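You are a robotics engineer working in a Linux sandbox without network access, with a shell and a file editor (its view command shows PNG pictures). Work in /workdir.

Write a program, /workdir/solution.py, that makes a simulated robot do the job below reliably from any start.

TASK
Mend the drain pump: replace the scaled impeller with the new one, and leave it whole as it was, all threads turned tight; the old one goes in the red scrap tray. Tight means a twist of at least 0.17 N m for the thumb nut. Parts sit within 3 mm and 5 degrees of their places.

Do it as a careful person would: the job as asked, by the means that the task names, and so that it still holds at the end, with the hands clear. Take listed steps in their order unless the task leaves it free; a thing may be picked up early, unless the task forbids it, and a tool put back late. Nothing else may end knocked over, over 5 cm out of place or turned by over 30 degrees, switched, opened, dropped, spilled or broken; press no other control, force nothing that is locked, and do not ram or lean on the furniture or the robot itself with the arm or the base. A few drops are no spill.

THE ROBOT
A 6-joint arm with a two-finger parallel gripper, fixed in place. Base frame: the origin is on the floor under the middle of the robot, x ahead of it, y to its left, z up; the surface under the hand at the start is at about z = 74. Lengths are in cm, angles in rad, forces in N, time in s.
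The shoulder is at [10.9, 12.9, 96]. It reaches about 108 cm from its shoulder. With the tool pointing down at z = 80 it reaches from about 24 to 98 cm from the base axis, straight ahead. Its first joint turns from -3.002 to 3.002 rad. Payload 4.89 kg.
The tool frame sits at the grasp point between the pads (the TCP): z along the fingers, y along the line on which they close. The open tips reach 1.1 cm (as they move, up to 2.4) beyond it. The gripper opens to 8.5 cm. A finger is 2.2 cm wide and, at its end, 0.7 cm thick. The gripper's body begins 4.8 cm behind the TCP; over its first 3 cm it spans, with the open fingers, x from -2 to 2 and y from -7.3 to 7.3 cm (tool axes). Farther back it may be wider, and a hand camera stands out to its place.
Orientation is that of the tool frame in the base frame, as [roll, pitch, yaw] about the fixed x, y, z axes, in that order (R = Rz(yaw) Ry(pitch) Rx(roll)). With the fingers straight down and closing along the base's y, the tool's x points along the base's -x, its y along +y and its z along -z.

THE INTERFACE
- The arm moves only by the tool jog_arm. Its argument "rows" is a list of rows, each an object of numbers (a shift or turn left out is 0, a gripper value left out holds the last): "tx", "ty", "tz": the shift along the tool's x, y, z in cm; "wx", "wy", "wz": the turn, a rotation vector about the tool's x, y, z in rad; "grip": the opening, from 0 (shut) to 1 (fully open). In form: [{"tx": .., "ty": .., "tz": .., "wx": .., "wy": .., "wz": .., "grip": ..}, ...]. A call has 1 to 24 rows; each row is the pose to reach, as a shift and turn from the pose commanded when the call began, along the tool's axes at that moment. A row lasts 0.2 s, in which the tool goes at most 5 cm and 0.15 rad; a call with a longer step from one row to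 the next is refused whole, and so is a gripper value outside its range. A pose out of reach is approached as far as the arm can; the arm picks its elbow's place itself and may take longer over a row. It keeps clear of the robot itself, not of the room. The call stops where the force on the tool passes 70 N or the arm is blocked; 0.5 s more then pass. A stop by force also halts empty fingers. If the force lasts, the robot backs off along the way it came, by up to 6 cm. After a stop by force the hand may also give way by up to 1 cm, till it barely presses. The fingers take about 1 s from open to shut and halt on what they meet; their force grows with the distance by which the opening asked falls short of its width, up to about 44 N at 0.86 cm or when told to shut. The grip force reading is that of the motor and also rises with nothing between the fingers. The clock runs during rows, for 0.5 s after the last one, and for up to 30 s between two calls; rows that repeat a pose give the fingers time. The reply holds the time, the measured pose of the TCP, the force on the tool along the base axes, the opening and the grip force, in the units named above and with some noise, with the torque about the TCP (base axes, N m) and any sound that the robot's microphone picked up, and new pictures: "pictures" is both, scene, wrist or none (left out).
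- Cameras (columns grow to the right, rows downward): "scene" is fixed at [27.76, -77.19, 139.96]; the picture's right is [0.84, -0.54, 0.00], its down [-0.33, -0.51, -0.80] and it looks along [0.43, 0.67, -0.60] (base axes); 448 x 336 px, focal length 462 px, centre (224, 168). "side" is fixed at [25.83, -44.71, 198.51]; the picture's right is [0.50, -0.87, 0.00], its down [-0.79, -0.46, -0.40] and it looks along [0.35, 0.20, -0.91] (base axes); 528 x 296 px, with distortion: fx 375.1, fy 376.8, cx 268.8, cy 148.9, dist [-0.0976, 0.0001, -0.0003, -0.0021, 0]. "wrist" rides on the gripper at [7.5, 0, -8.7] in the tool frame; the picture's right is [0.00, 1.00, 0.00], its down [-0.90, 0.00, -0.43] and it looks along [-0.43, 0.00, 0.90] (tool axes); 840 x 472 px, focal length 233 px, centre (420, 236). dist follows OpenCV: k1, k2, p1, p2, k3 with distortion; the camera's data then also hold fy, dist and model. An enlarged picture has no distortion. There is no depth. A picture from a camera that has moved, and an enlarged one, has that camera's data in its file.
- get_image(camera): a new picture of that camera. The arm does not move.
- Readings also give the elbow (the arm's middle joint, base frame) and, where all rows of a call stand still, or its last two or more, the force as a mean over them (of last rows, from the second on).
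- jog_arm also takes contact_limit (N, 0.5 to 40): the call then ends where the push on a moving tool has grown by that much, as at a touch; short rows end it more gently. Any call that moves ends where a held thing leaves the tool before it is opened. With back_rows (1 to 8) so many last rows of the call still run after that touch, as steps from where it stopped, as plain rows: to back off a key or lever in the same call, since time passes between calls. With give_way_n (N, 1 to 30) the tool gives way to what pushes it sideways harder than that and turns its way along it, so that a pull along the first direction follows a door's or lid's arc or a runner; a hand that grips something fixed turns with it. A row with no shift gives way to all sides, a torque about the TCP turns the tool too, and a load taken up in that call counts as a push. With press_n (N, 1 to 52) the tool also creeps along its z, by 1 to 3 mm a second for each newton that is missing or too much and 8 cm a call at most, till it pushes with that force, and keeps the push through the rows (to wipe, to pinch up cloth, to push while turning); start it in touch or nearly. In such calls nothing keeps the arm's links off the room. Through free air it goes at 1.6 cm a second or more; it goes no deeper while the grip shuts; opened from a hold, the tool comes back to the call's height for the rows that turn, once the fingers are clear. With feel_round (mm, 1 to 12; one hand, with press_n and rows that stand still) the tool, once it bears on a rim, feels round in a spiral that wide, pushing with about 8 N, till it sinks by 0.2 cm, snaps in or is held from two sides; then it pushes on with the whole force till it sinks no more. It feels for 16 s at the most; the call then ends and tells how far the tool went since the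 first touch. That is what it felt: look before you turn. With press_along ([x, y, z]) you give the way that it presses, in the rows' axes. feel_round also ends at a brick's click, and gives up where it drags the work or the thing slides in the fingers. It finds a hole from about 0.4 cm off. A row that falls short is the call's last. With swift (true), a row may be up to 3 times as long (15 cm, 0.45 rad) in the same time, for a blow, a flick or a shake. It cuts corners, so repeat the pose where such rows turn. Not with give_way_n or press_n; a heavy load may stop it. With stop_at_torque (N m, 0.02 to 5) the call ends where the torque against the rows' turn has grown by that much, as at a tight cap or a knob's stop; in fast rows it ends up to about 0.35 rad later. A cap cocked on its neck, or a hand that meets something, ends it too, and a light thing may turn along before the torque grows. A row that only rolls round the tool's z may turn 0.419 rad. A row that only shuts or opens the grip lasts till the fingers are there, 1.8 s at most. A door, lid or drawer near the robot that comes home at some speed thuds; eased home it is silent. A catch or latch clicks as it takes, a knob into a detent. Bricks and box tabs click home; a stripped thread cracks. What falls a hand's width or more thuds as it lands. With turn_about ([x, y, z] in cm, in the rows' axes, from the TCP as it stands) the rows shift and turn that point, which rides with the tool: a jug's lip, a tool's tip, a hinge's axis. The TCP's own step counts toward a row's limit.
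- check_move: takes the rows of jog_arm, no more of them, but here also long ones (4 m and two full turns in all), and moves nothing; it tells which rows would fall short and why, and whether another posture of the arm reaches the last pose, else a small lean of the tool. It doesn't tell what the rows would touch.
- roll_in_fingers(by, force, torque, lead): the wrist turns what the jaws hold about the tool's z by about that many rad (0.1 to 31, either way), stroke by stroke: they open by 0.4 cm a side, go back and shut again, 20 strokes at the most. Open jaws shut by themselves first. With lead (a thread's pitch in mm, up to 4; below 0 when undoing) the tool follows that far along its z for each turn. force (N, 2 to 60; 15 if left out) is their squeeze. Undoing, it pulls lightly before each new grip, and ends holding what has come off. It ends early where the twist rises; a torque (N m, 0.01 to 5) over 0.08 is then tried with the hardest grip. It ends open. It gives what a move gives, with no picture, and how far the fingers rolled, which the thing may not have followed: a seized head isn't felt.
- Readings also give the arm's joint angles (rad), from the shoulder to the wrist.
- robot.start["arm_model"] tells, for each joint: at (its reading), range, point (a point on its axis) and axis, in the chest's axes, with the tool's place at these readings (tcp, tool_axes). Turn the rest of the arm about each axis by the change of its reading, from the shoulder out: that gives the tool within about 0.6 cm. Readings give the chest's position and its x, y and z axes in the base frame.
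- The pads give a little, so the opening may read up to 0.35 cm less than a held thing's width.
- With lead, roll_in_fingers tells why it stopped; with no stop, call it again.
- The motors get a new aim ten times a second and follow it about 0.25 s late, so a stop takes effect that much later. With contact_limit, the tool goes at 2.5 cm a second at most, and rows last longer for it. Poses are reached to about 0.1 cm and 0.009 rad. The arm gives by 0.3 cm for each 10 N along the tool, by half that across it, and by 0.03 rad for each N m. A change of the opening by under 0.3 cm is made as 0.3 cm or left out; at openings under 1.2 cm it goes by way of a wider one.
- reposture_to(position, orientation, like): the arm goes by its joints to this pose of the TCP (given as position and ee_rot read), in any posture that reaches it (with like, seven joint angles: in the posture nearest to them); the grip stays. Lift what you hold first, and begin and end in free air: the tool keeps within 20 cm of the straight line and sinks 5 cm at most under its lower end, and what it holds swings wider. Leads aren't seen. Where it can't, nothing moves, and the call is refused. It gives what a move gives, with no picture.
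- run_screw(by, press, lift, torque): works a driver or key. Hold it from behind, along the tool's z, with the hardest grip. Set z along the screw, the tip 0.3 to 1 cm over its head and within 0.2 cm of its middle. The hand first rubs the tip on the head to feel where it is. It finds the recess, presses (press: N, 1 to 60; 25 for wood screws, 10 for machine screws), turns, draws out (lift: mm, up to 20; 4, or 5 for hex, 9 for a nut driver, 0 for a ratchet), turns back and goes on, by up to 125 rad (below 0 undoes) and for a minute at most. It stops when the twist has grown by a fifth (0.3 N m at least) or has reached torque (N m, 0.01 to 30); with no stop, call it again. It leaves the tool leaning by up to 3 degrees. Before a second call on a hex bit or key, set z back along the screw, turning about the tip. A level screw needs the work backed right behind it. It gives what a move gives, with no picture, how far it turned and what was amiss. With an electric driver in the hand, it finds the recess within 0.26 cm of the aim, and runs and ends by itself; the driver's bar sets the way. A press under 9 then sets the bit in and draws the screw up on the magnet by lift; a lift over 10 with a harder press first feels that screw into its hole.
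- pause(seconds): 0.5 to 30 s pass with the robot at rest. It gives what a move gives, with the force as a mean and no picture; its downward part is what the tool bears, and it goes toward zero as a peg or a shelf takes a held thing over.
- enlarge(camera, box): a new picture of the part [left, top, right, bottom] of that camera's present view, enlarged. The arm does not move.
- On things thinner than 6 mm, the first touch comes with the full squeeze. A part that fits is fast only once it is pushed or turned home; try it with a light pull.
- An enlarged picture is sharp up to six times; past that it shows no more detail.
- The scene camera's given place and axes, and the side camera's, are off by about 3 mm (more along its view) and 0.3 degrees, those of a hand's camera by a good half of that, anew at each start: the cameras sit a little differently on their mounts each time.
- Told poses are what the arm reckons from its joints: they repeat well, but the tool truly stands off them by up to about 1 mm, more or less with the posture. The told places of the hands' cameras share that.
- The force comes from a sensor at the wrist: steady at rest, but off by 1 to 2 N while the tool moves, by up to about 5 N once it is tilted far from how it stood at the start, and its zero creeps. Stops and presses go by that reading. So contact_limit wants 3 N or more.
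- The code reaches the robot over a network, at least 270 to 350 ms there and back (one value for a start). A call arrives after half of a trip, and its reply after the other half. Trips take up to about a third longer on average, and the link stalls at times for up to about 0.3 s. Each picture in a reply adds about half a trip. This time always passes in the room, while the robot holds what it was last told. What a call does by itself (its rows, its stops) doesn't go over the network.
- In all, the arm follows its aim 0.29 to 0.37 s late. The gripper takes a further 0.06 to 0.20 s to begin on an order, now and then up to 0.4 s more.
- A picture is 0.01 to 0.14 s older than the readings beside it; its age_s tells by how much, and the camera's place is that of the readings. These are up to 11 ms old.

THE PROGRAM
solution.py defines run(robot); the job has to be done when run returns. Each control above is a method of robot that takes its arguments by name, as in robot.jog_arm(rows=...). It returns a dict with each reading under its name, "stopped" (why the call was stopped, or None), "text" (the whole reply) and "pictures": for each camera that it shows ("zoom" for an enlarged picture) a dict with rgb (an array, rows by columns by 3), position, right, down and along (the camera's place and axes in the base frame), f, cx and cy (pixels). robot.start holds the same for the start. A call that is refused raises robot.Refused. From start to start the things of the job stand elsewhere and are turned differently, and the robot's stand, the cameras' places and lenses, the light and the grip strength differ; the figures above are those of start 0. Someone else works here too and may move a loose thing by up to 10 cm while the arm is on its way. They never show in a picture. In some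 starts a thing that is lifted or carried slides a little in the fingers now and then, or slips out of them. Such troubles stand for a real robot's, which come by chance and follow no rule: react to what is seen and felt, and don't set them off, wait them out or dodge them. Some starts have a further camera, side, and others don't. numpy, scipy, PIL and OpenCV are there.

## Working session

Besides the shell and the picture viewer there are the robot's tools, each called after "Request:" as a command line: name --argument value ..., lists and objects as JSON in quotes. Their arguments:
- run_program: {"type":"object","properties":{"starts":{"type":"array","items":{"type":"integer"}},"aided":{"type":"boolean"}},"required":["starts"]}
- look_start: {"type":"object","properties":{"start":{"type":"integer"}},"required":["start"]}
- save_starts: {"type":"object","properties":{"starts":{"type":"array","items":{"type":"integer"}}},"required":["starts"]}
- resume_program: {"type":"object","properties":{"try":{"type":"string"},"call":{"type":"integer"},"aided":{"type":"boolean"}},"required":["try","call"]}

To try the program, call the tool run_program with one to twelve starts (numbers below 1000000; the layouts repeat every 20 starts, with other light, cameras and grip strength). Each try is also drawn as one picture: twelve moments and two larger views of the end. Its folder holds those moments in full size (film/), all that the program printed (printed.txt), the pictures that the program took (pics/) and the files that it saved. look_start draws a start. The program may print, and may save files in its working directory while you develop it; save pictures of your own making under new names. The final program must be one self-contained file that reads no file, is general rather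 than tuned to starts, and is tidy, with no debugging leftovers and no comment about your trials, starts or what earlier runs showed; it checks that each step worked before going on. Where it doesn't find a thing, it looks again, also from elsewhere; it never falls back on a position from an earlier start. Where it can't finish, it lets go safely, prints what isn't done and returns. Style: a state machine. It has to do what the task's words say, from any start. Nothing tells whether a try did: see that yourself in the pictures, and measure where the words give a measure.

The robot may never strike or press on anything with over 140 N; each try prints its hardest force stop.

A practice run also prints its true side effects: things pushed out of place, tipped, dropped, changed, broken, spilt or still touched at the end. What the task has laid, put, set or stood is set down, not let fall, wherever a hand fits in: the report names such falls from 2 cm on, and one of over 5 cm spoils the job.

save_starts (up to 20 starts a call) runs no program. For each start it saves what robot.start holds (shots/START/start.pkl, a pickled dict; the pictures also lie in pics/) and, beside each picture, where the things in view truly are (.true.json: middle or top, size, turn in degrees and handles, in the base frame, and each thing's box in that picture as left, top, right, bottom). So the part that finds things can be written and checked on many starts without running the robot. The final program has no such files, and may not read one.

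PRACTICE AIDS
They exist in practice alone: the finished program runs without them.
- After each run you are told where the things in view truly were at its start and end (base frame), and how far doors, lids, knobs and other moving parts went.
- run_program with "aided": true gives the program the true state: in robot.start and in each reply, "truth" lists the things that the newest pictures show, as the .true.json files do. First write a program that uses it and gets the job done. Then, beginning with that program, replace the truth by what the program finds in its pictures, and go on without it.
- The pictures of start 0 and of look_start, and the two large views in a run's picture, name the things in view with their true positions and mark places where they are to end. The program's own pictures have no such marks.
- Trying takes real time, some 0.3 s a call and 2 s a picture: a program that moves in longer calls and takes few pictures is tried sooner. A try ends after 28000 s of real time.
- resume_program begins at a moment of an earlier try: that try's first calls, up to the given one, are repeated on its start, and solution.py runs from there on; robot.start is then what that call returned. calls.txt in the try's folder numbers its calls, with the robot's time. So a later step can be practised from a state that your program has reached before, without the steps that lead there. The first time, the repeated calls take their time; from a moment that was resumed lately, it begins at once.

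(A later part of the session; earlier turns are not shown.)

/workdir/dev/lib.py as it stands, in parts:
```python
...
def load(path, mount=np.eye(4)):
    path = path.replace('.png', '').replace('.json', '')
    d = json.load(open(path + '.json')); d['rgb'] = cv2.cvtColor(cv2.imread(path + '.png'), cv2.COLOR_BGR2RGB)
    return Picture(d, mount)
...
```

```bash
cd /workdir && cat dev/shim.py dev/drop1.py dev/lib.py; cat /tmp/t2.py; ls runs; nproc; free -g
```

```text
# ---- development shim
import time as _time
_last = {}
class _Spy:
    def __init__(self, robot):
        self._r = robot; self.start = robot.start; self.Refused = robot.Refused
    def __getattr__(self, name):
        f = getattr(self._r, name)
        def call(**kw):
            r = f(**kw); _last['n'] = _last.get('n', 0) + 1
            if r.get('truth') is not None: _last['truth'] = r['truth']
            if 'clock' in r: _last['clock'] = r['clock']
            skip = ('stops so far', 'joint angles', 'elbow', 'chest', 'position', 'ee_rot', 'contact_force', 'ft_torque', 'opening', 'grip_force', 'clock', 'joints allow', 'mean force', 'truth', 'picture')
            extra = [l for l in r.get('text', '').split('\n') if l and not l.startswith(skip)]
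            if name in ('jog_arm', 'roll_in_fingers'):
                opts = {k: v for k, v in kw.items() if k != 'rows'}
                tag = '!' if (r['stopped'] or extra) else ' '
                _log(f"{tag} #{_last['n']} {name[:4]} {len(kw.get('rows', []))} {opts or ''} p={r['position']} q6={r['joint angles'][-1]} F={r.get('mean force') or r['contact_force']} Tz={r['ft_torque'][2]} o={r['opening']} {' | '.join(extra)[:260]}")
            return r
        return call
def _log(s):
    with open('log.txt', 'a') as f: f.write(f"{_last.get('clock', 0):6.1f} {s}\n")
def _near(part, pose):
    name = {'housing': 'pump housing'}.get(part.name, part.name)
    c = apply(pose, (-1.2 if part.name == 'housing' else 0, 0, part.height / 2 - (0.02 if part.name == 'housing' else 0)))
    T = [t for t in _last.get('truth', []) if t['name'] == name and 'centre' in t]
    if not T: return ''
    t = min(T, key=lambda t: np.linalg.norm(np.array(t['centre']) - c))
    dy = wrap(yaw_of(pose) - math.radians(t['yaw'] + 90), part.period) if part.period else 0
    return f"err={np.round(c - t['centre'], 2)} dyaw={math.degrees(dy):.1f} tilt={math.degrees(math.acos(min(1, pose[2, 2]))):.1f}/{t['tilt']}"
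_fit = fit
def fit(*a, **k):
    p, q = _fit(*a, **k); _last['q'] = round(float(q), 2); return p, q
_sweep = sweep
def sweep(*a, **k):
    F = _sweep(*a, **k); _last['s'] = [round(float(f[0]), 2) for f in F[:3]]; return F
def _wrap(name, after=None):
    f = getattr(Job, name)
    def g(self, *a, **k):
        if after is None: _log(f'> {name} {[getattr(x, "name", x) for x in a if not isinstance(x, np.ndarray)]}')
        try: r = f(self, *a, **k)
        except Setback as e:
            _log(f'X {name}: {e} q={_last.get("q")} s={_last.get("s")}'); raise
        if after: _log(f'= {name} #{_last.get("n")} ' + after(self, r, *a))
        return r
    setattr(Job, name, g)
for _n in ('find_pump', 'remove_nut', 'remove_housing', 'scrap_old', 'fit_new', 'fit_housing', 'fit_nut', 'tighten', 'inspect', 'let_go', 'press_home', 'fetch'): _wrap(_n)
_wrap('measure_pump', lambda s, r, *a: f"{r} q={_last['q']} " + (f"pump={np.round(s.pump[:3, 3], 2)} {math.degrees(yaw_of(s.pump)):.1f} mount={np.round(s.mount[:3, 3], 2)} {_near(s.housing, s.pump)}" if r else ''))
_wrap('height_on', lambda s, r, p, *a: f"{p.name} h={r if r is None else round(r, 2)} q={_last['q']} {_near(p, p.pose) if p.pose is not None else ''} " + str([t['yaw'] for t in _last.get('truth', []) if t['name'] == p.name]))
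_wrap('recognise', lambda s, r, p, *a: f"{p.name} {r} q={_last['q']} s={_last['s']} " + (f"at={np.round(p.pose[:3, 3], 1)} {_near(p, p.pose)}" if r else ''))
_wrap('look_in_hand', lambda s, r: f"{s.held.name} q={_last['q']} foot={np.round(s.grasp[:3, 3], 2)} {_near(s.held, s.hand.pose @ s.grasp)}")
_wrap('free_place', lambda s, r, p, w: f"{p.name} {np.round(apply(inverse(s.pump), r[:3, 3]), 1)}")
_wrap('locate_tray', lambda s, r: f"{np.round(r[:3, 3], 1)} " + str([t['top'] for t in _last.get('truth', []) if t['name'] == 'scrap tray']))
_wrap('in_tray', lambda s, r: f"{r} s={_last['s']}")
_wrap('lower', lambda s, r, d: f"{None if r is None else np.round(r[:3, 3], 2)}")
def run(robot):
    t = _time.time(); Job(_Spy(robot)).run(); print('real', round(_time.time() - t))

import json as _json
def run(robot):
    job = Job(_Spy(robot)); hand = job.hand
    rng = np.random.default_rng(int(abs(robot.start['contact_force'][0] * 1000 + robot.start['position'][0] * 100 + robot.start['pictures']['wrist']['rgb'].mean() * 1000)))
    job.find_pump()
    np.save('mount.npy', job.mount); np.save('pump.npy', job.pump)
    job.tray = job.locate_tray(); np.save('tray.npy', job.tray)
    job.locate(job.new)
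    record = []
    def keep(pics):
        out = []
        for p in pics:
            name = f'v{len(record)}_{_last["k"]}.npz'; _last['k'] += 1
            np.savez_compressed(name, rgb=p.rgb.astype(np.uint8), told=p.told, f=p.focal, c=p.centre); out.append(name)
        return out
    def survey():
        return keep(job.look_round(apply(job.pump, (-3, 2, -4)), 15, BENCH + 24))
    def drop(part, goal, back=False):
        follow, jog = hand.follow, hand.jog
        def dropping(poses, *a, **k):
            if len(poses) < 6 or gap(poses[0][:3, 3], poses[-1][:3, 3]) < 3: return follow(poses, *a, **k)
            near = [i for i, p in enumerate(poses) if (1.5 < gap(p[:3, 3], job.pump[:3, 3]) < 10)]
            i = int(rng.choice(near or [1]))
            if i > 4: follow(poses[:i - 4])
            rest = poses[max(0, i - 4) if i > 4 else 0:i + 3]; i = min(i, 4)
            steps = [inverse(hand.aim) @ p for p in rest]
            jog([np.r_[s[:3, 3], angle_of(s)] for s in steps], [None] * max(0, i - 1) + [part.width + 0.5] * 9)
            return 'dropped'
        hand.follow = dropping
        try: job.carry(job.nearest_turn(goal))
        except Setback: pass
        hand.follow = follow
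        job.held = None; at = hand.position; part.pose = None
        hand.grip(8.5); hand.move(raised(hand.aim, 8))
        after = survey()
        name = {'housing': 'pump housing'}.get(part.name, part.name)
        T = [t for t in _last['truth'] if t['name'] == name]
        if part.shape is NUT and len(T) == 2:
            T = [t for t in T if all(gap(t['centre'], c) > 0.3 for c in _last['other'])] or T
        t = min(T, key=lambda t: gap(t['centre'], at)) if T else None
        centre = np.array(t['centre']) if t else at
        close = keep(job.look_round(centre + np.r_[rng.uniform(-1, 1, 2), 0], part.radius + 4, BENCH + 15 + 4 * (part is job.housing)))
        _last['other'] = _last['other'] + [centre]
        print(part.name, 'hand', np.round(apply(inverse(job.pump), at), 1), 'rest', np.round(apply(inverse(job.pump), centre), 1), t and t['tilt'])
        return dict(part=part.name, hand=at.tolist(), truth=t, after=after, close=close, all=_last['truth'])
    _last['k'] = 0
    before = survey()
    _last['other'] = [apply(job.nut_seat(1), (0, 0, 2.2))]
    try:
        for what in (-1, 1, 'housing', 'old', 'new'):
            if what in (-1, 1):
                part = job.nuts[what]; job.unscrew(what); goal = job.pump @ upright(-12, 9 * what, -4.4)
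            else:
                part = getattr(job, what); job.fetch(part)
                goal = {'housing': job.pump @ upright(-14, 0, -4.4), 'old': raised(job.tray, 1.6), 'new': raised(job.pump, 3.4)}[what]
            r = drop(part, goal); r['before'] = before; before = r['after']; record.append(r)
            _json.dump(record, open('record.json', 'w'))
    except Setback as e:
        print('ended', e)
import json, glob, os, sys
exec(''.join(open(f).read() for f in sorted(glob.glob('/workdir/src/*.py'))))
def load(path, mount=np.eye(4)):
    path = path.replace('.png', '').replace('.json', '')
    d = json.load(open(path + '.json')); d['rgb'] = cv2.cvtColor(cv2.imread(path + '.png'), cv2.COLOR_BGR2RGB)
    return Picture(d, mount)
def overlay(pic, items, s=2, crop=None, gain=1.0):
    im = cv2.resize(np.clip(pic.rgb * gain, 0, 255).astype(np.uint8), None, fx=s, fy=s, interpolation=cv2.INTER_CUBIC)
    cols = [(255, 0, 0), (0, 255, 0), (0, 255, 255), (255, 0, 255)]; allp = []
    for i, (shape, pose) in enumerate(items):
        P, T = shape.edges(apply(inverse(pose), pic.eye))
        uv = (pic.project(apply(pose, P)) + 0.5) * s - 0.5; allp.append(uv)
        for p in uv: cv2.circle(im, (int(p[0] * 16), int(p[1] * 16)), 16, cols[i % 4], -1, cv2.LINE_AA, 4)
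    if crop is not None:
        a = np.vstack(allp); lo = np.maximum(a.min(0) - crop, 0).astype(int); hi = (a.max(0) + crop).astype(int)
        im = im[lo[1]:hi[1], lo[0]:hi[0]]
    return im
def sheet(ims, out, n=3, w=640):
    ims = [cv2.resize(i, (w, max(1, int(i.shape[0] * w / i.shape[1]))), interpolation=cv2.INTER_AREA) for i in ims]
    rows = []
    for k in range(0, len(ims), n):
        r = ims[k:k + n]; h = max(i.shape[0] for i in r)
        r = [np.pad(i, ((0, h - i.shape[0]), (0, 0), (0, 0))) for i in r] + [np.zeros((h, w, 3), np.uint8)] * (n - len(r))
        rows.append(np.hstack(r))
    cv2.imwrite(out, cv2.cvtColor(np.vstack(rows), cv2.COLOR_RGB2BGR))
def vload(run, name):
    d = np.load(f'{run}/{name}'); t = d['told']
    return Picture(dict(rgb=d['rgb'], position=t[:3, 3], right=t[:3, 0], down=t[:3, 1], along=t[:3, 2], f=float(d['f']), cx=d['c'][0], cy=d['c'][1]), np.load(f'{run}/mount.npy'))
def drops(pattern='runs/018_*'):
    for run in sorted(glob.glob('/workdir/' + pattern)):
        if os.path.exists(run + '/record.json'):
            for i, r in enumerate(json.load(open(run + '/record.json'))):
                r['run'] = run; r['id'] = run.split('/')[-1].replace('start', '') + f':{i}'; r['pump'] = np.load(run + '/pump.npy'); r['tray'] = np.load(run + '/tray.npy')
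                yield r
import sys,time; sys.path.insert(0,'/workdir/dev')
import lib
from lib import *
CAM=frame((7.5,0,-8.7),np.array([[0,1,0],[-0.9,0,-0.43],[-0.43,0,0.9]]).T)
for r in drops():
    if not r['truth']: continue
    A,B=([vload(r['run'],n) for n in r[k]] for k in ('before','after'))
    for p in B: p.screen=Shape(limbs=[(PUMP_BODY,r['pump']),(TRAY,r['tray']),(fingers(8.5),p.told@inverse(CAM))])
    pts=apply(r['pump']@frame((-7,0,-0.3)),lattice(27,0.6,4.8)).reshape(91,-1,3)
    c=np.array(r['truth']['centre']); t=time.time(); lib._dbg.clear()
    P=changed_places(A,B,pts,1.8 if r['part']=='housing' else 0.8)
    d=[np.linalg.norm(p-c) for p in P]
    print(r['id'],r['part'][:7],list(zip(lib._dbg,np.round(d,1).tolist())), np.round(P[np.argmin(d)]-c,1) if P else '',f'{time.time()-t:.1f}',flush=True)
002_start0
003_start0
004_start0
005_start0
006_start0
007_start0
008_start0
009_start0
010_start0
011_start0
012_start0
013_start0
014_start1
014_start11
014_start13
014_start15
014_start17
014_start19
014_start2
014_start3
014_start5
014_start6
014_start7
014_start9
015_start0
016_start0
017_start0
017_start11
017_start17
017_start7
018_start0
018_start12
018_start14
018_start16
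018_start3
018_start5
018_start7
018_start9
2
               total        used        free      shared  buff/cache   available
Mem:               3           0           3           0           0           3
Swap:              0           0           0
```

View /workdir/start0/pics/000_scene.png

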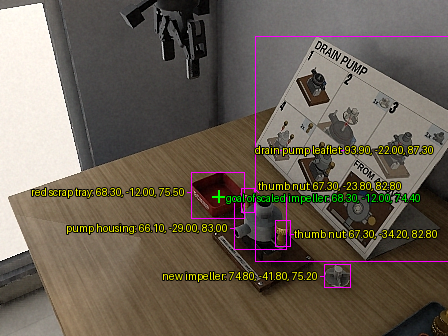

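View /workdir/start0/pics/000_wrist.png

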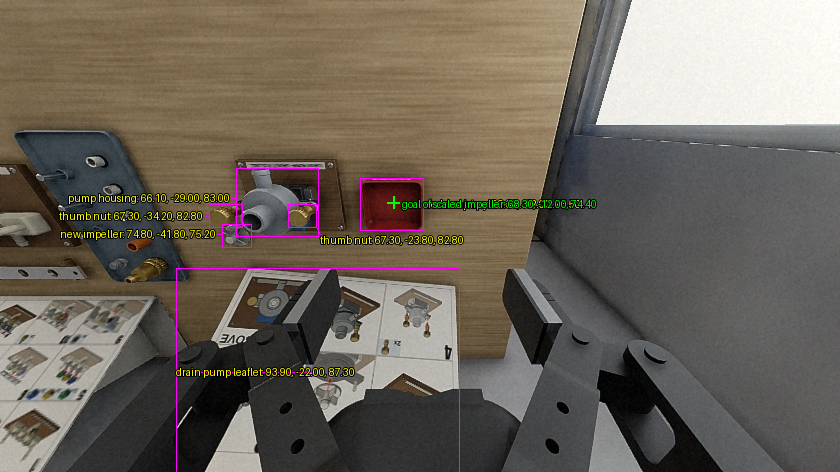

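```bash
cd /workdir && python3 -c "
import pickle,numpy as np
d=pickle.load(open('shots/0/start.pkl','rb'))
print(d['arm_model'])
print(d.keys())
"; cat runs/017_start7/log.txt | grep -v '^ *[0-9.]*   #' | cut -c1-230 | head -90
```

```text
{'at': [-0.36128, 0.18919, 0.0, 1.59453, 1.7832, 1.57027, -0.36093], 'range': [[-2.96706, 2.96706], [-1.65806, 1.95477], [0.0, 0.0], [0.03491, 2.86234], [-1.15192, 4.76475], [-2.96706, 2.96706], [-3.05433, 3.05433]], 'point': [[6.0, 0.0, 0.0], [10.88, 12.91, 0.0], [10.88, 12.91, 0.0], [13.73, -2.17, 41.74], [49.57, -15.71, 33.46], [54.06, -3.83, 33.46], [63.41, -7.36, 23.45]], 'axis': [[0.0, 0.0, 1.0], [0.3534, 0.9355, 0.0], [0.0, 0.0, 0.0], [0.3534, 0.9355, 0.0], [-0.3534, -0.9355, 0.0], [-0.9355, 0.3534, 0.0006], [-0.0004, 0.0006, -1.0]], 'slides': [False, False, False, False, False, False, False], 'tcp': [63.4, -7.35, 9.24], 'tool_axes': [[-1.0, 0.0002, 0.0004], [0.0002, 1.0, 0.0006], [-0.0004, 0.0006, -1.0]]}
dict_keys(['stopped', 'text', 'clock', 'position', 'ee_rot', 'contact_force', 'ft_torque', 'opening', 'grip_force', 'joint angles', 'elbow', 'chest position', 'chest axes', 'pictures', 'arm_model'])
   0.0 > find_pump []
   5.1 ! #2 jog_ 20  p=[61.16, -62.62, 110.03] q6=-0.199 F=[0.0, 0.2, 0.5] Tz=0.01 o=8.53 out of reach, approached as far as the arm can: row 18 (row 18: joint 3 at its end (1 is at the shoulder); short by 2.0 cm and 0.017 rad)
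  21.8 = measure_pump #14 True q=0.76 pump=[ 45.96 -62.4   80.  ] -89.9 mount=[ 0.12  0.12 -0.27] err=[-0.04 -0.1   0.03] dyaw=0.1 tilt=0.0/0
  21.8 > remove_nut [-1]
  28.3 = free_place #17 thumb nut [-12.  -9.  -6.]
  30.3 = height_on #19 thumb nut h=-0.02 q=0.85 err=[-0.03 -0.1  -0.02] dyaw=0.0 tilt=0.0/0 [-180.0, -180.0]
 128.3 = look_in_hand #56 thumb nut q=0.86 foot=[-0.12  0.02  5.74] err=[-0.02 -0.08 -0.06] dyaw=0.0 tilt=0.2/0
 134.0 ! #59 jog_ 11 {'contact_limit': 4} p=[36.95, -50.28, 79.71] q6=0.323 F=[0.8, -0.9, 0.2] Tz=0.02 o=2.48 stopped in row 9: the force on the tool changed by as much as was asked; the commanded pose now lies on the row's line, 
 134.0 = lower #59 [ 36.91 -50.38  73.97]
 137.3 > remove_nut [1]
 141.5 = free_place #64 thumb nut [-12.   9.  -6.]
 143.6 = height_on #66 thumb nut h=-0.01 q=0.87 err=[-0.02 -0.11 -0.01] dyaw=0.0 tilt=0.0/0 [-180.0, -121.0]
 238.7 = look_in_hand #100 thumb nut q=0.84 foot=[-0.11  0.02  5.7 ] err=[ 0.02 -0.15  0.04] dyaw=0.0 tilt=0.2/0
 247.6 ! #106 jog_ 11 {'contact_limit': 4} p=[54.97, -50.19, 79.69] q6=0.576 F=[0.6, 0.1, 0.7] Tz=0.03 o=2.48 stopped in row 9: the force on the tool changed by as much as was asked; the commanded pose now lies on the row's line, 
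 247.6 = lower #106 [ 54.96 -50.34  73.99]
 250.9 > remove_housing []
 255.1 = free_place #111 housing [-15.2  -1.   -6. ]
 255.1 > fetch ['housing']
 257.4 = recognise #113 housing True q=0.68 s=[0.65, 0.6, 0.52] at=[ 46.  -62.4  80. ] err=[-0.02 -0.1   0.03] dyaw=0.1 tilt=0.0/0
 279.0 = look_in_hand #127 housing q=0.79 foot=[-0.04  0.    6.06] err=[-0.08 -0.09 -0.01] dyaw=0.2 tilt=0.6/0
 285.9 ! #131 jog_ 11 {'contact_limit': 4} p=[45.01, -47.09, 80.04] q6=0.735 F=[0.3, -0.8, 0.2] Tz=0.03 o=3.01 stopped in row 9: the force on the tool changed by as much as was asked; the commanded pose now lies on the row's line,
 285.9 = lower #131 [ 45.02 -47.16  73.98]
 289.3 > scrap_old []
 289.3 > fetch ['scaled impeller']
 292.8 = recognise #136 scaled impeller True q=0.76 s=[0.67, 0.52, 0.46] at=[ 46.  -62.4  80.3] err=[-0.02 -0.11  0.  ] dyaw=0.9 tilt=0.0/0
 308.9 = locate_tray #147 [ 62.9 -63.4  74.4] [[63.0, -63.3, 74.4]]
 311.9 = look_in_hand #149 scaled impeller q=0.73 foot=[-0.03 -0.01  3.96] err=[-0.02 -0.1  -0.04] dyaw=1.1 tilt=0.2/0
 321.2 ! #155 jog_ 11 {'contact_limit': 4} p=[62.89, -63.38, 78.28] q6=0.572 F=[1.0, -0.6, 0.9] Tz=0.02 o=1.4 stopped in row 9: the force on the tool changed by as much as was asked; the commanded pose now lies on the row's line, 
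 321.2 = lower #155 [ 62.85 -63.4   74.32]
 327.3 = locate_tray #160 [ 62.9 -63.4  74.4] [[63.0, -63.3, 74.4]]
 327.3 = in_tray #161 True s=[0.84, 0.75, 0.58]
 327.3 > fit_new []
 327.3 > fetch ['new impeller']
 329.6 ! #162 jog_ 3  p=[62.68, -70.37, 91.94] q6=0.525 F=[0.1, -0.8, -0.8] Tz=0.01 o=2.57 out of reach, approached as far as the arm can: row 1 (row 1: joint 3 at its end (1 is at the shoulder); short by 2.0 cm and 0.0 rad)
 351.6 = recognise #170 new impeller True q=0.67 s=[0.54, 0.47, 0.42] at=[ 53.3 -41.   74. ] err=[-0.03 -0.11  0.  ] dyaw=-0.8 tilt=0.0/0
 353.5 ! #171 jog_ 2  p=[52.73, -41.16, 77.61] q6=-0.079 F=[-8.7, -3.3, 16.3] Tz=0.05 o=3.04 stops so far: 1, the hardest at 70 N | stopped in row 2: the force on the tool passed its limit at 70 N (the readings are from after the 
 353.5 X fetch: the move was stopped: stopped in row 2: the force on the tool passed its limit at 70 N (the readings are from after the stop); the commanded pose is now the measured one q=0.67 s=[0.54, 0.47, 0.42]
 353.5 X fit_new: the move was stopped: stopped in row 2: the force on the tool passed its limit at 70 N (the readings are from after the stop); the commanded pose is now the measured one q=0.67 s=[0.54, 0.47, 0.42]
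 353.5 > let_go []
 355.9 ! #172 jog_ 1  p=[52.8, -41.19, 77.68] q6=-0.077 F=[0.36, 0.02, 0.14] Tz=0.02 o=4.25 stops so far: 1, the hardest at 70 N
 357.6 ! #173 jog_ 4  p=[52.88, -40.91, 80.52] q6=-0.072 F=[0.1, -0.3, -1.5] Tz=0.02 o=4.25 stops so far: 1, the hardest at 70 N
 357.6 > fit_new []
 357.6 > fetch ['new impeller']
 358.8 ! #174 jog_ 1  p=[52.88, -40.86, 83.79] q6=-0.072 F=[1.0, 0.2, -1.1] Tz=0.02 o=4.25 stops so far: 1, the hardest at 70 N
 360.2 ! #175 jog_ 2  p=[53.53, -40.71, 83.88] q6=0.087 F=[-0.5, 0.0, -0.7] Tz=0.01 o=3.84 stops so far: 1, the hardest at 70 N
 360.2 = recognise #176 new impeller True q=0.77 s=[0.79, 0.71, 0.52] at=[ 53.7 -41.   74. ] err=[-0.03 -0.08  0.  ] dyaw=0.3 tilt=0.0/0
 362.2 ! #177 jog_ 2  p=[53.88, -40.73, 79.76] q6=0.106 F=[0.6, 0.0, 0.2] Tz=0.02 o=2.64 stops so far: 1, the hardest at 70 N
 363.4 ! #178 jog_ 1  p=[53.78, -40.86, 80.11] q6=0.103 F=[1.0, -0.4, -0.8] Tz=0.02 o=2.64 stops so far: 1, the hardest at 70 N
 364.5 ! #179 jog_ 1  p=[53.71, -40.98, 80.27] q6=0.098 F=[0.0, 0.5, 0.1] Tz=0.02 o=2.64 stops so far: 1, the hardest at 70 N
 365.7 ! #180 jog_ 1  p=[53.61, -40.92, 80.33] q6=0.098 F=[0.7, 0.5, -0.8] Tz=0.0 o=2.64 stops so far: 1, the hardest at 70 N
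 367.7 ! #181 jog_ 5 {'contact_limit': 8} p=[53.68, -40.97, 77.87] q6=0.101 F=[0.2, -0.7, 0.4] Tz=0.04 o=2.64 stops so far: 1, the hardest at 70 N
 368.9 ! #182 jog_ 1  p=[53.69, -40.98, 77.88] q6=0.101 F=[0.41, -0.62, 0.21] Tz=0.04 o=2.64 stops so far: 1, the hardest at 70 N
 370.0 ! #183 jog_ 1  p=[53.69, -40.98, 77.88] q6=0.101 F=[0.4, -0.7, 0.3] Tz=0.03 o=2.64 stops so far: 1, the hardest at 70 N
 371.2 ! #184 jog_ 1  p=[53.69, -41.0, 77.88] q6=0.099 F=[0.5, -0.5, -0.3] Tz=0.04 o=2.64 stops so far: 1, the hardest at 70 N
 372.3 ! #185 jog_ 1  p=[53.67, -40.98, 77.88] q6=0.098 F=[0.5, -0.7, 0.3] Tz=0.06 o=2.64 stops so far: 1, the hardest at 70 N
 374.1 ! #186 jog_ 1  p=[53.68, -40.99, 77.89] q6=0.098 F=[0.65, -0.73, 0.18] Tz=0.06 o=1.4 stops so far: 1, the hardest at 70 N
 376.1 ! #187 jog_ 5  p=[53.68, -40.98, 80.41] q6=0.098 F=[0.3, -0.4, -1.0] Tz=0.02 o=1.4 stops so far: 1, the hardest at 70 N
 377.6 ! #188 jog_ 3  p=[53.68, -40.95, 87.93] q6=0.098 F=[0.4, 0.0, -1.2] Tz=0.0 o=1.4 stops so far: 1, the hardest at 70 N
 380.6 ! #189 jog_ 10  p=[45.95, -62.37, 87.37] q6=0.382 F=[0.6, -0.1, -0.1] Tz=0.02 o=1.4 stops so far: 1, the hardest at 70 N
 380.6 = look_in_hand #190 new impeller q=0.71 foot=[0.08 0.01 3.64] err=[-0.04  0.09  0.22] dyaw=0.5 tilt=4.5/0
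 382.3 ! #191 jog_ 1  p=[45.99, -62.75, 86.57] q6=0.38 F=[1.0, -0.2, -1.0] Tz=0.04 o=1.4 stops so far: 1, the hardest at 70 N
 383.6 ! #192 jog_ 2  p=[45.97, -62.75, 86.26] q6=0.38 F=[0.4, -0.1, 0.1] Tz=0.03 o=1.4 stops so far: 1, the hardest at 70 N
 387.9 ! #193 jog_ 4 {'press_n': 25, 'feel_round': 3} p=[45.98, -62.53, 84.16] q6=0.38 F=[0.56, -0.39, 7.81] Tz=0.04 o=1.4 the tool went since the first touch: [0.01, 0.13, -1.24] | stops so far: 1, the hardest at 70 N | stopped i
 389.3 ! #194 jog_ 1  p=[46.03, -62.58, 84.11] q6=0.38 F=[0.64, -0.34, 0.25] Tz=0.02 o=2.57 stops so far: 1, the hardest at 70 N
 391.1 ! #195 jog_ 4  p=[45.99, -62.79, 87.58] q6=0.379 F=[0.5, -0.3, -0.9] Tz=0.01 o=2.57 stops so far: 1, the hardest at 70 N
 392.2 ! #196 jog_ 1  p=[46.05, -62.83, 89.54] q6=0.38 F=[0.8, -0.3, -0.5] Tz=0.0 o=2.57 stops so far: 1, the hardest at 70 N
 394.1 ! #197 jog_ 1  p=[45.95, -62.45, 89.57] q6=0.391 F=[0.3, -0.6, 0.0] Tz=0.0 o=3.88 stops so far: 1, the hardest at 70 N
 394.1 = height_on #198 new impeller h=0.07 q=0.73 err=[-0.03 -0.07  0.07] dyaw=1.5 tilt=0.0/2 [179.0]
 394.1 > fit_housing []
 394.1 > fetch ['housing']
 395.8 ! #199 jog_ 1  p=[45.96, -62.43, 90.04] q6=0.393 F=[0.4, 0.2, 0.0] Tz=0.01 o=3.88 stops so far: 1, the hardest at 70 N
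 398.3 ! #200 jog_ 8  p=[45.03, -47.18, 84.56] q6=0.733 F=[-0.2, 0.1, -0.8] Tz=0.01 o=5.49 stops so far: 1, the hardest at 70 N
 398.3 = recognise #201 housing True q=0.75 s=[0.8, 0.74, 0.61] at=[ 45.  -47.1  74. ] err=[-0.01 -0.02  0.03] dyaw=-0.1 tilt=0.0/0
 401.3 ! #202 jog_ 4  p=[44.97, -47.16, 82.53] q6=0.211 F=[0.2, 0.2, -0.2] Tz=0.01 o=4.28 stops so far: 1, the hardest at 70 N
 402.5 ! #203 jog_ 1  p=[44.97, -47.15, 82.52] q6=0.213 F=[0.2, 0.0, 0.0] Tz=0.01 o=4.28 stops so far: 1, the hardest at 70 N
 403.7 ! #204 jog_ 1  p=[44.97, -47.15, 82.52] q6=0.213 F=[0.0, 0.0, -0.4] Tz=0.01 o=4.28 stops so far: 1, the hardest at 70 N
 404.9 ! #205 jog_ 1  p=[45.01, -47.07, 82.5] q6=0.204 F=[0.4, -0.2, 0.2] Tz=0.03 o=4.28 stops so far: 1, the hardest at 70 N
 407.0 ! #206 jog_ 6 {'contact_limit': 8} p=[45.03, -47.07, 79.96] q6=0.206 F=[0.2, 0.5, -0.3] Tz=0.02 o=4.28 stops so far: 1, the hardest at 70 N
 408.2 ! #207 jog_ 1  p=[45.02, -47.08, 79.97] q6=0.206 F=[0.25, 0.47, -0.14] Tz=0.03 o=4.28 stops so far: 1, the hardest at 70 N
 409.4 ! #208 jog_ 1  p=[44.99, -47.14, 79.99] q6=0.204 F=[0.0, 0.6, 0.4] Tz=0.03 o=4.28 stops so far: 1, the hardest at 70 N
 410.6 ! #209 jog_ 1  p=[44.99, -47.14, 79.99] q6=0.216 F=[-0.1, -0.1, 0.1] Tz=0.03 o=4.28 stops so far: 1, the hardest at 70 N
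 411.7 ! #210 jog_ 1  p=[44.98, -47.17, 80.09] q6=0.211 F=[0.5, -0.4, -0.5] Tz=0.03 o=4.28 stops so far: 1, the hardest at 70 N
 413.5 ! #211 jog_ 1  p=[45.02, -47.08, 80.08] q6=0.213 F=[0.41, -0.35, -0.51] Tz=0.02 o=3.01 stops so far: 1, the hardest at 70 N
 415.5 ! #212 jog_ 5  p=[45.0, -47.06, 82.49] q6=0.213 F=[0.4, -0.6, -1.1] Tz=-0.01 o=3.01 stops so far: 1, the hardest at 70 N
 417.0 ! #213 jog_ 3  p=[45.01, -47.09, 90.02] q6=0.213 F=[0.5, 0.0, -0.7] Tz=0.02 o=3.01 stops so far: 1, the hardest at 70 N
 419.6 ! #214 jog_ 8  p=[46.03, -62.33, 88.95] q6=0.127 F=[0.5, -0.3, -0.3] Tz=0.02 o=3.01 stops so far: 1, the hardest at 70 N
 419.6 = look_in_hand #215 housing q=0.75 foot=[-0.04 -0.08  6.09] err=[-0.03 -0.11 -0.01] dyaw=0.5 tilt=0.4/0
 421.4 ! #216 jog_ 1  p=[46.08, -62.24, 88.58] q6=0.133 F=[1.0, -0.7, -0.7] Tz=0.03 o=3.01 stops so far: 1, the hardest at 70 N
 422.6 ! #217 jog_ 1  p=[46.05, -62.31, 88.55] q6=0.131 F=[0.6, -0.5, -0.6] Tz=0.05 o=3.01 stops so far: 1, the hardest at 70 N
 423.7 ! #218 jog_ 1  p=[45.97, -62.39, 88.64] q6=0.131 F=[0.6, -0.4, -0.9] Tz=0.04 o=3.01 stops so far: 1, the hardest at 70 N
```

```bash
cd /workdir && grep -l check_move runs/*/calls.txt | head; cat > /tmp/cm.py <<'EOF'

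def run(robot):
    for rows in ([dict(tx=-10)], [dict(tx=-10), dict(tx=-50)], [dict(wz=1.5), dict(wz=3.0)], [dict(wz=-1.5), dict(wz=-3.0)], [dict(tx=45, tz=28)], [dict(tx=35, tz=28, wx=1.05)], [dict(tx=35, tz=28, wx=-1.05)], [dict(tz=28, wy=1.05)]):
        r = robot.check_move(rows=rows)
        print(rows, {k: v for k, v in r.items() if k != 'pictures'})
EOF
cp /tmp/cm.py solution.py
```

```text
(no output)
```

Request:
run_program --starts '[0]' --aided true

```text
start 0: the program ran to its end; ended at 3 s after 8 calls; force stops 0; side effects: none; picture: runs/019_start0/film.png
truly, at the start (base frame, cm): new impeller middle [74.8, -41.8, 75.2], turned 56.0 degrees; pump housing middle [66.1, -29.0, 83.0], turned -90.0 degrees; thumb nut middle [67.3, -23.8, 82.8], turned -90.0 degrees; thumb nut middle [67.3, -34.2, 82.8], turned -90.0 degrees; scrap tray top [68.3, -12.0, 74.4], turned -90.0 degrees; red scrap tray middle [68.3, -12.0, 75.5], turned -90.0 degrees; drain pump leaflet middle [93.9, -22.0, 87.3], turned -96.0 degrees
truly, at the end (base frame, cm): new impeller middle [74.8, -41.8, 75.2], turned 56.0 degrees; pump housing middle [66.1, -29.0, 83.0], turned -90.0 degrees; thumb nut middle [67.3, -23.8, 82.8], turned -90.0 degrees; thumb nut middle [67.3, -34.2, 82.8], turned -90.0 degrees; scrap tray top [68.3, -12.0, 74.4], turned -90.0 degrees; red scrap tray middle [68.3, -12.0, 75.5], turned -90.0 degrees; drain pump leaflet middle [93.9, -22.0, 87.3], turned -96.0 degrees
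, 'size': [2.5, 2.5, 4.4], 'yaw': -90.0, 'tilt': 0, 'foot_top_z': [80.6, 85.0]}, {'name': 'scrap tray', 'top': [68.3, -12.0, 74.4], 'size': [9.4, 7.9], 'yaw': -90.0}, {'name': 'red scrap tray', 'centre': [68.3, -12.0, 75.5], 'size': [10.0, 8.5, 3.0], 'yaw': -90.0, 'tilt': 0, 'foot_top_z': [74.0, 77.0]}, {'name': 'drain pump leaflet', 'centre': [93.9, -22.0, 87.3], 'size': [42.0, 19.3, 26.5], 'yaw': -96.0, 'tilt': 0, 'foot_top_z': [74.0, 100.5]}]}
[{'tx': 35, 'tz': 28, 'wx': -1.05}] {'stopped': None, 'text': 'every row is in reach', 'every row is in reach': '', 'truth': [{'name': 'new impeller', 'centre': [74.8, -41.8, 75.2], 'size': [4.4, 4.4, 2.4], 'yaw': 56.0, 'tilt': 0, 'foot_top_z': [74.0, 76.4]}, {'name': 'pump housing', 'centre': [66.1, -29.0, 83.0], 'size': [12.2, 9.4, 6.1], 'yaw': -90.0, 'tilt': 0, 'foot_top_z': [80.0, 86.1]}, {'name': 'thumb nut', 'centre': [67.3, -23.8, 82.8], 'size': [2.5, 2.5, 4.4], 'yaw': -90.0, 'tilt': 0, 'foot_top_z': [80.6, 85.0]}, {'name': 'thumb nut', 'centre': [67.3, -34.2, 82.8], 'size': [2.5, 2.5, 4.4], 'yaw': -90.0, 'tilt': 0, 'foot_top_z': [80.6, 85.0]}, {'name': 'scrap tray', 'top': [68.3, -12.0, 74.4], 'size': [9.4, 7.9], 'yaw': -90.0}, {'name': 'red scrap tray', 'centre': [68.3, -12.0, 75.5], 'size': [10.0, 8.5, 3.0], 'yaw': -90.0, 'tilt': 0, 'foot_top_z': [74.0, 77.0]}, {'name': 'drain pump leaflet', 'centre': [93.9, -22.0, 87.3], 'size': [42.0, 19.3, 26.5], 'yaw': -96.0, 'tilt': 0, 'foot_top_z': [74.0, 100.5]}]}
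[{'tz': 28, 'wy': 1.05}] {'stopped': None, 'text': 'every row is in reach', 'every row is in reach': '', 'truth': [{'name': 'new impeller', 'centre': [74.8, -41.8, 75.2], 'size': [4.4, 4.4, 2.4], 'yaw': 56.0, 'tilt': 0, 'foot_top_z': [74.0, 76.4]}, {'name': 'pump housing', 'centre': [66.1, -29.0, 83.0], 'size': [12.2, 9.4, 6.1], 'yaw': -90.0, 'tilt': 0, 'foot_top_z': [80.0, 86.1]}, {'name': 'thumb nut', 'centre': [67.3, -23.8, 82.8], 'size': [2.5, 2.5, 4.4], 'yaw': -90.0, 'tilt': 0, 'foot_top_z': [80.6, 85.0]}, {'name': 'thumb nut', 'centre': [67.3, -34.2, 82.8], 'size': [2.5, 2.5, 4.4], 'yaw': -90.0, 'tilt': 0, 'foot_top_z': [80.6, 85.0]}, {'name': 'scrap tray', 'top': [68.3, -12.0, 74.4], 'size': [9.4, 7.9], 'yaw': -90.0}, {'name': 'red scrap tray', 'centre': [68.3, -12.0, 75.5], 'size': [10.0, 8.5, 3.0], 'yaw': -90.0, 'tilt': 0, 'foot_top_z': [74.0, 77.0]}, {'name': 'drain pump leaflet', 'centre': [93.9, -22.0, 87.3], 'size': [42.0, 19.3, 26.5], 'yaw': -96.0, 'tilt': 0, 'foot_top_z': [74.0, 100.5]}]}
```

```bash
cd /workdir && sed "s/'truth'.*//" runs/019_start0/printed.txt | cut -c1-400
```

```text
[{'tx': -10}] {'stopped': None, 'text': 'every row is in reach', 'every row is in reach': '', 
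[{'tx': -10}, {'tx': -50}] {'stopped': None, 'text': 'would fall short: row 2 (row 2: joint 3 at its end (1 is at the shoulder); short by 22.0 cm and 0.0 rad; no clear posture reaches the last pose from here)', 'would fall short': 'row 2 (row 2: joint 3 at its end (1 is at the shoulder); short by 22.0 cm and 0.0 rad; no clear posture reaches the last pose from here)', 
[{'wz': 1.5}, {'wz': 3.0}] {'stopped': None, 'text': 'every row is in reach', 'every row is in reach': '', 
[{'wz': -1.5}, {'wz': -3.0}] {'stopped': None, 'text': 'would fall short: row 2 (row 2: joint 6 at its end (1 is at the shoulder); short by 0.1 cm and 0.297 rad; another posture of the arm reaches the last pose)', 'would fall short': 'row 2 (row 2: joint 6 at its end (1 is at the shoulder); short by 0.1 cm and 0.297 rad; another posture of the arm reaches the last pose)', 
[{'tx': 45, 'tz': 28}] {'stopped': None, 'text': "would fall short: row 1 (row 1: the arm would meet the robot's body; short by 12.1 cm and 0.0 rad; no clear posture reaches the last pose from here; it does with the tool turned by [0.0, 0.262, 0.0] rad about the base axes)", 'would fall short': "row 1 (row 1: the arm would meet the robot's body; short by 12.1 cm and 0.0 rad; no clear posture reach
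[{'tx': 35, 'tz': 28, 'wx': 1.05}] {'stopped': None, 'text': "would fall short: row 1 (row 1: the arm would meet the robot's body; short by 3.9 cm and 0.087 rad; no clear posture reaches the last pose from here; it does with the tool turned by [0.0, 0.122, -0.227] rad about the base axes)", 'would fall short': "row 1 (row 1: the arm would meet the robot's body; short by 3.9 cm and 0.087 rad; no cl
[{'tx': 35, 'tz': 28, 'wx': -1.05}] {'stopped': None, 'text': 'every row is in reach', 'every row is in reach': '', 
[{'tz': 28, 'wy': 1.05}] {'stopped': None, 'text': 'every row is in reach', 'every row is in reach': '', 
```

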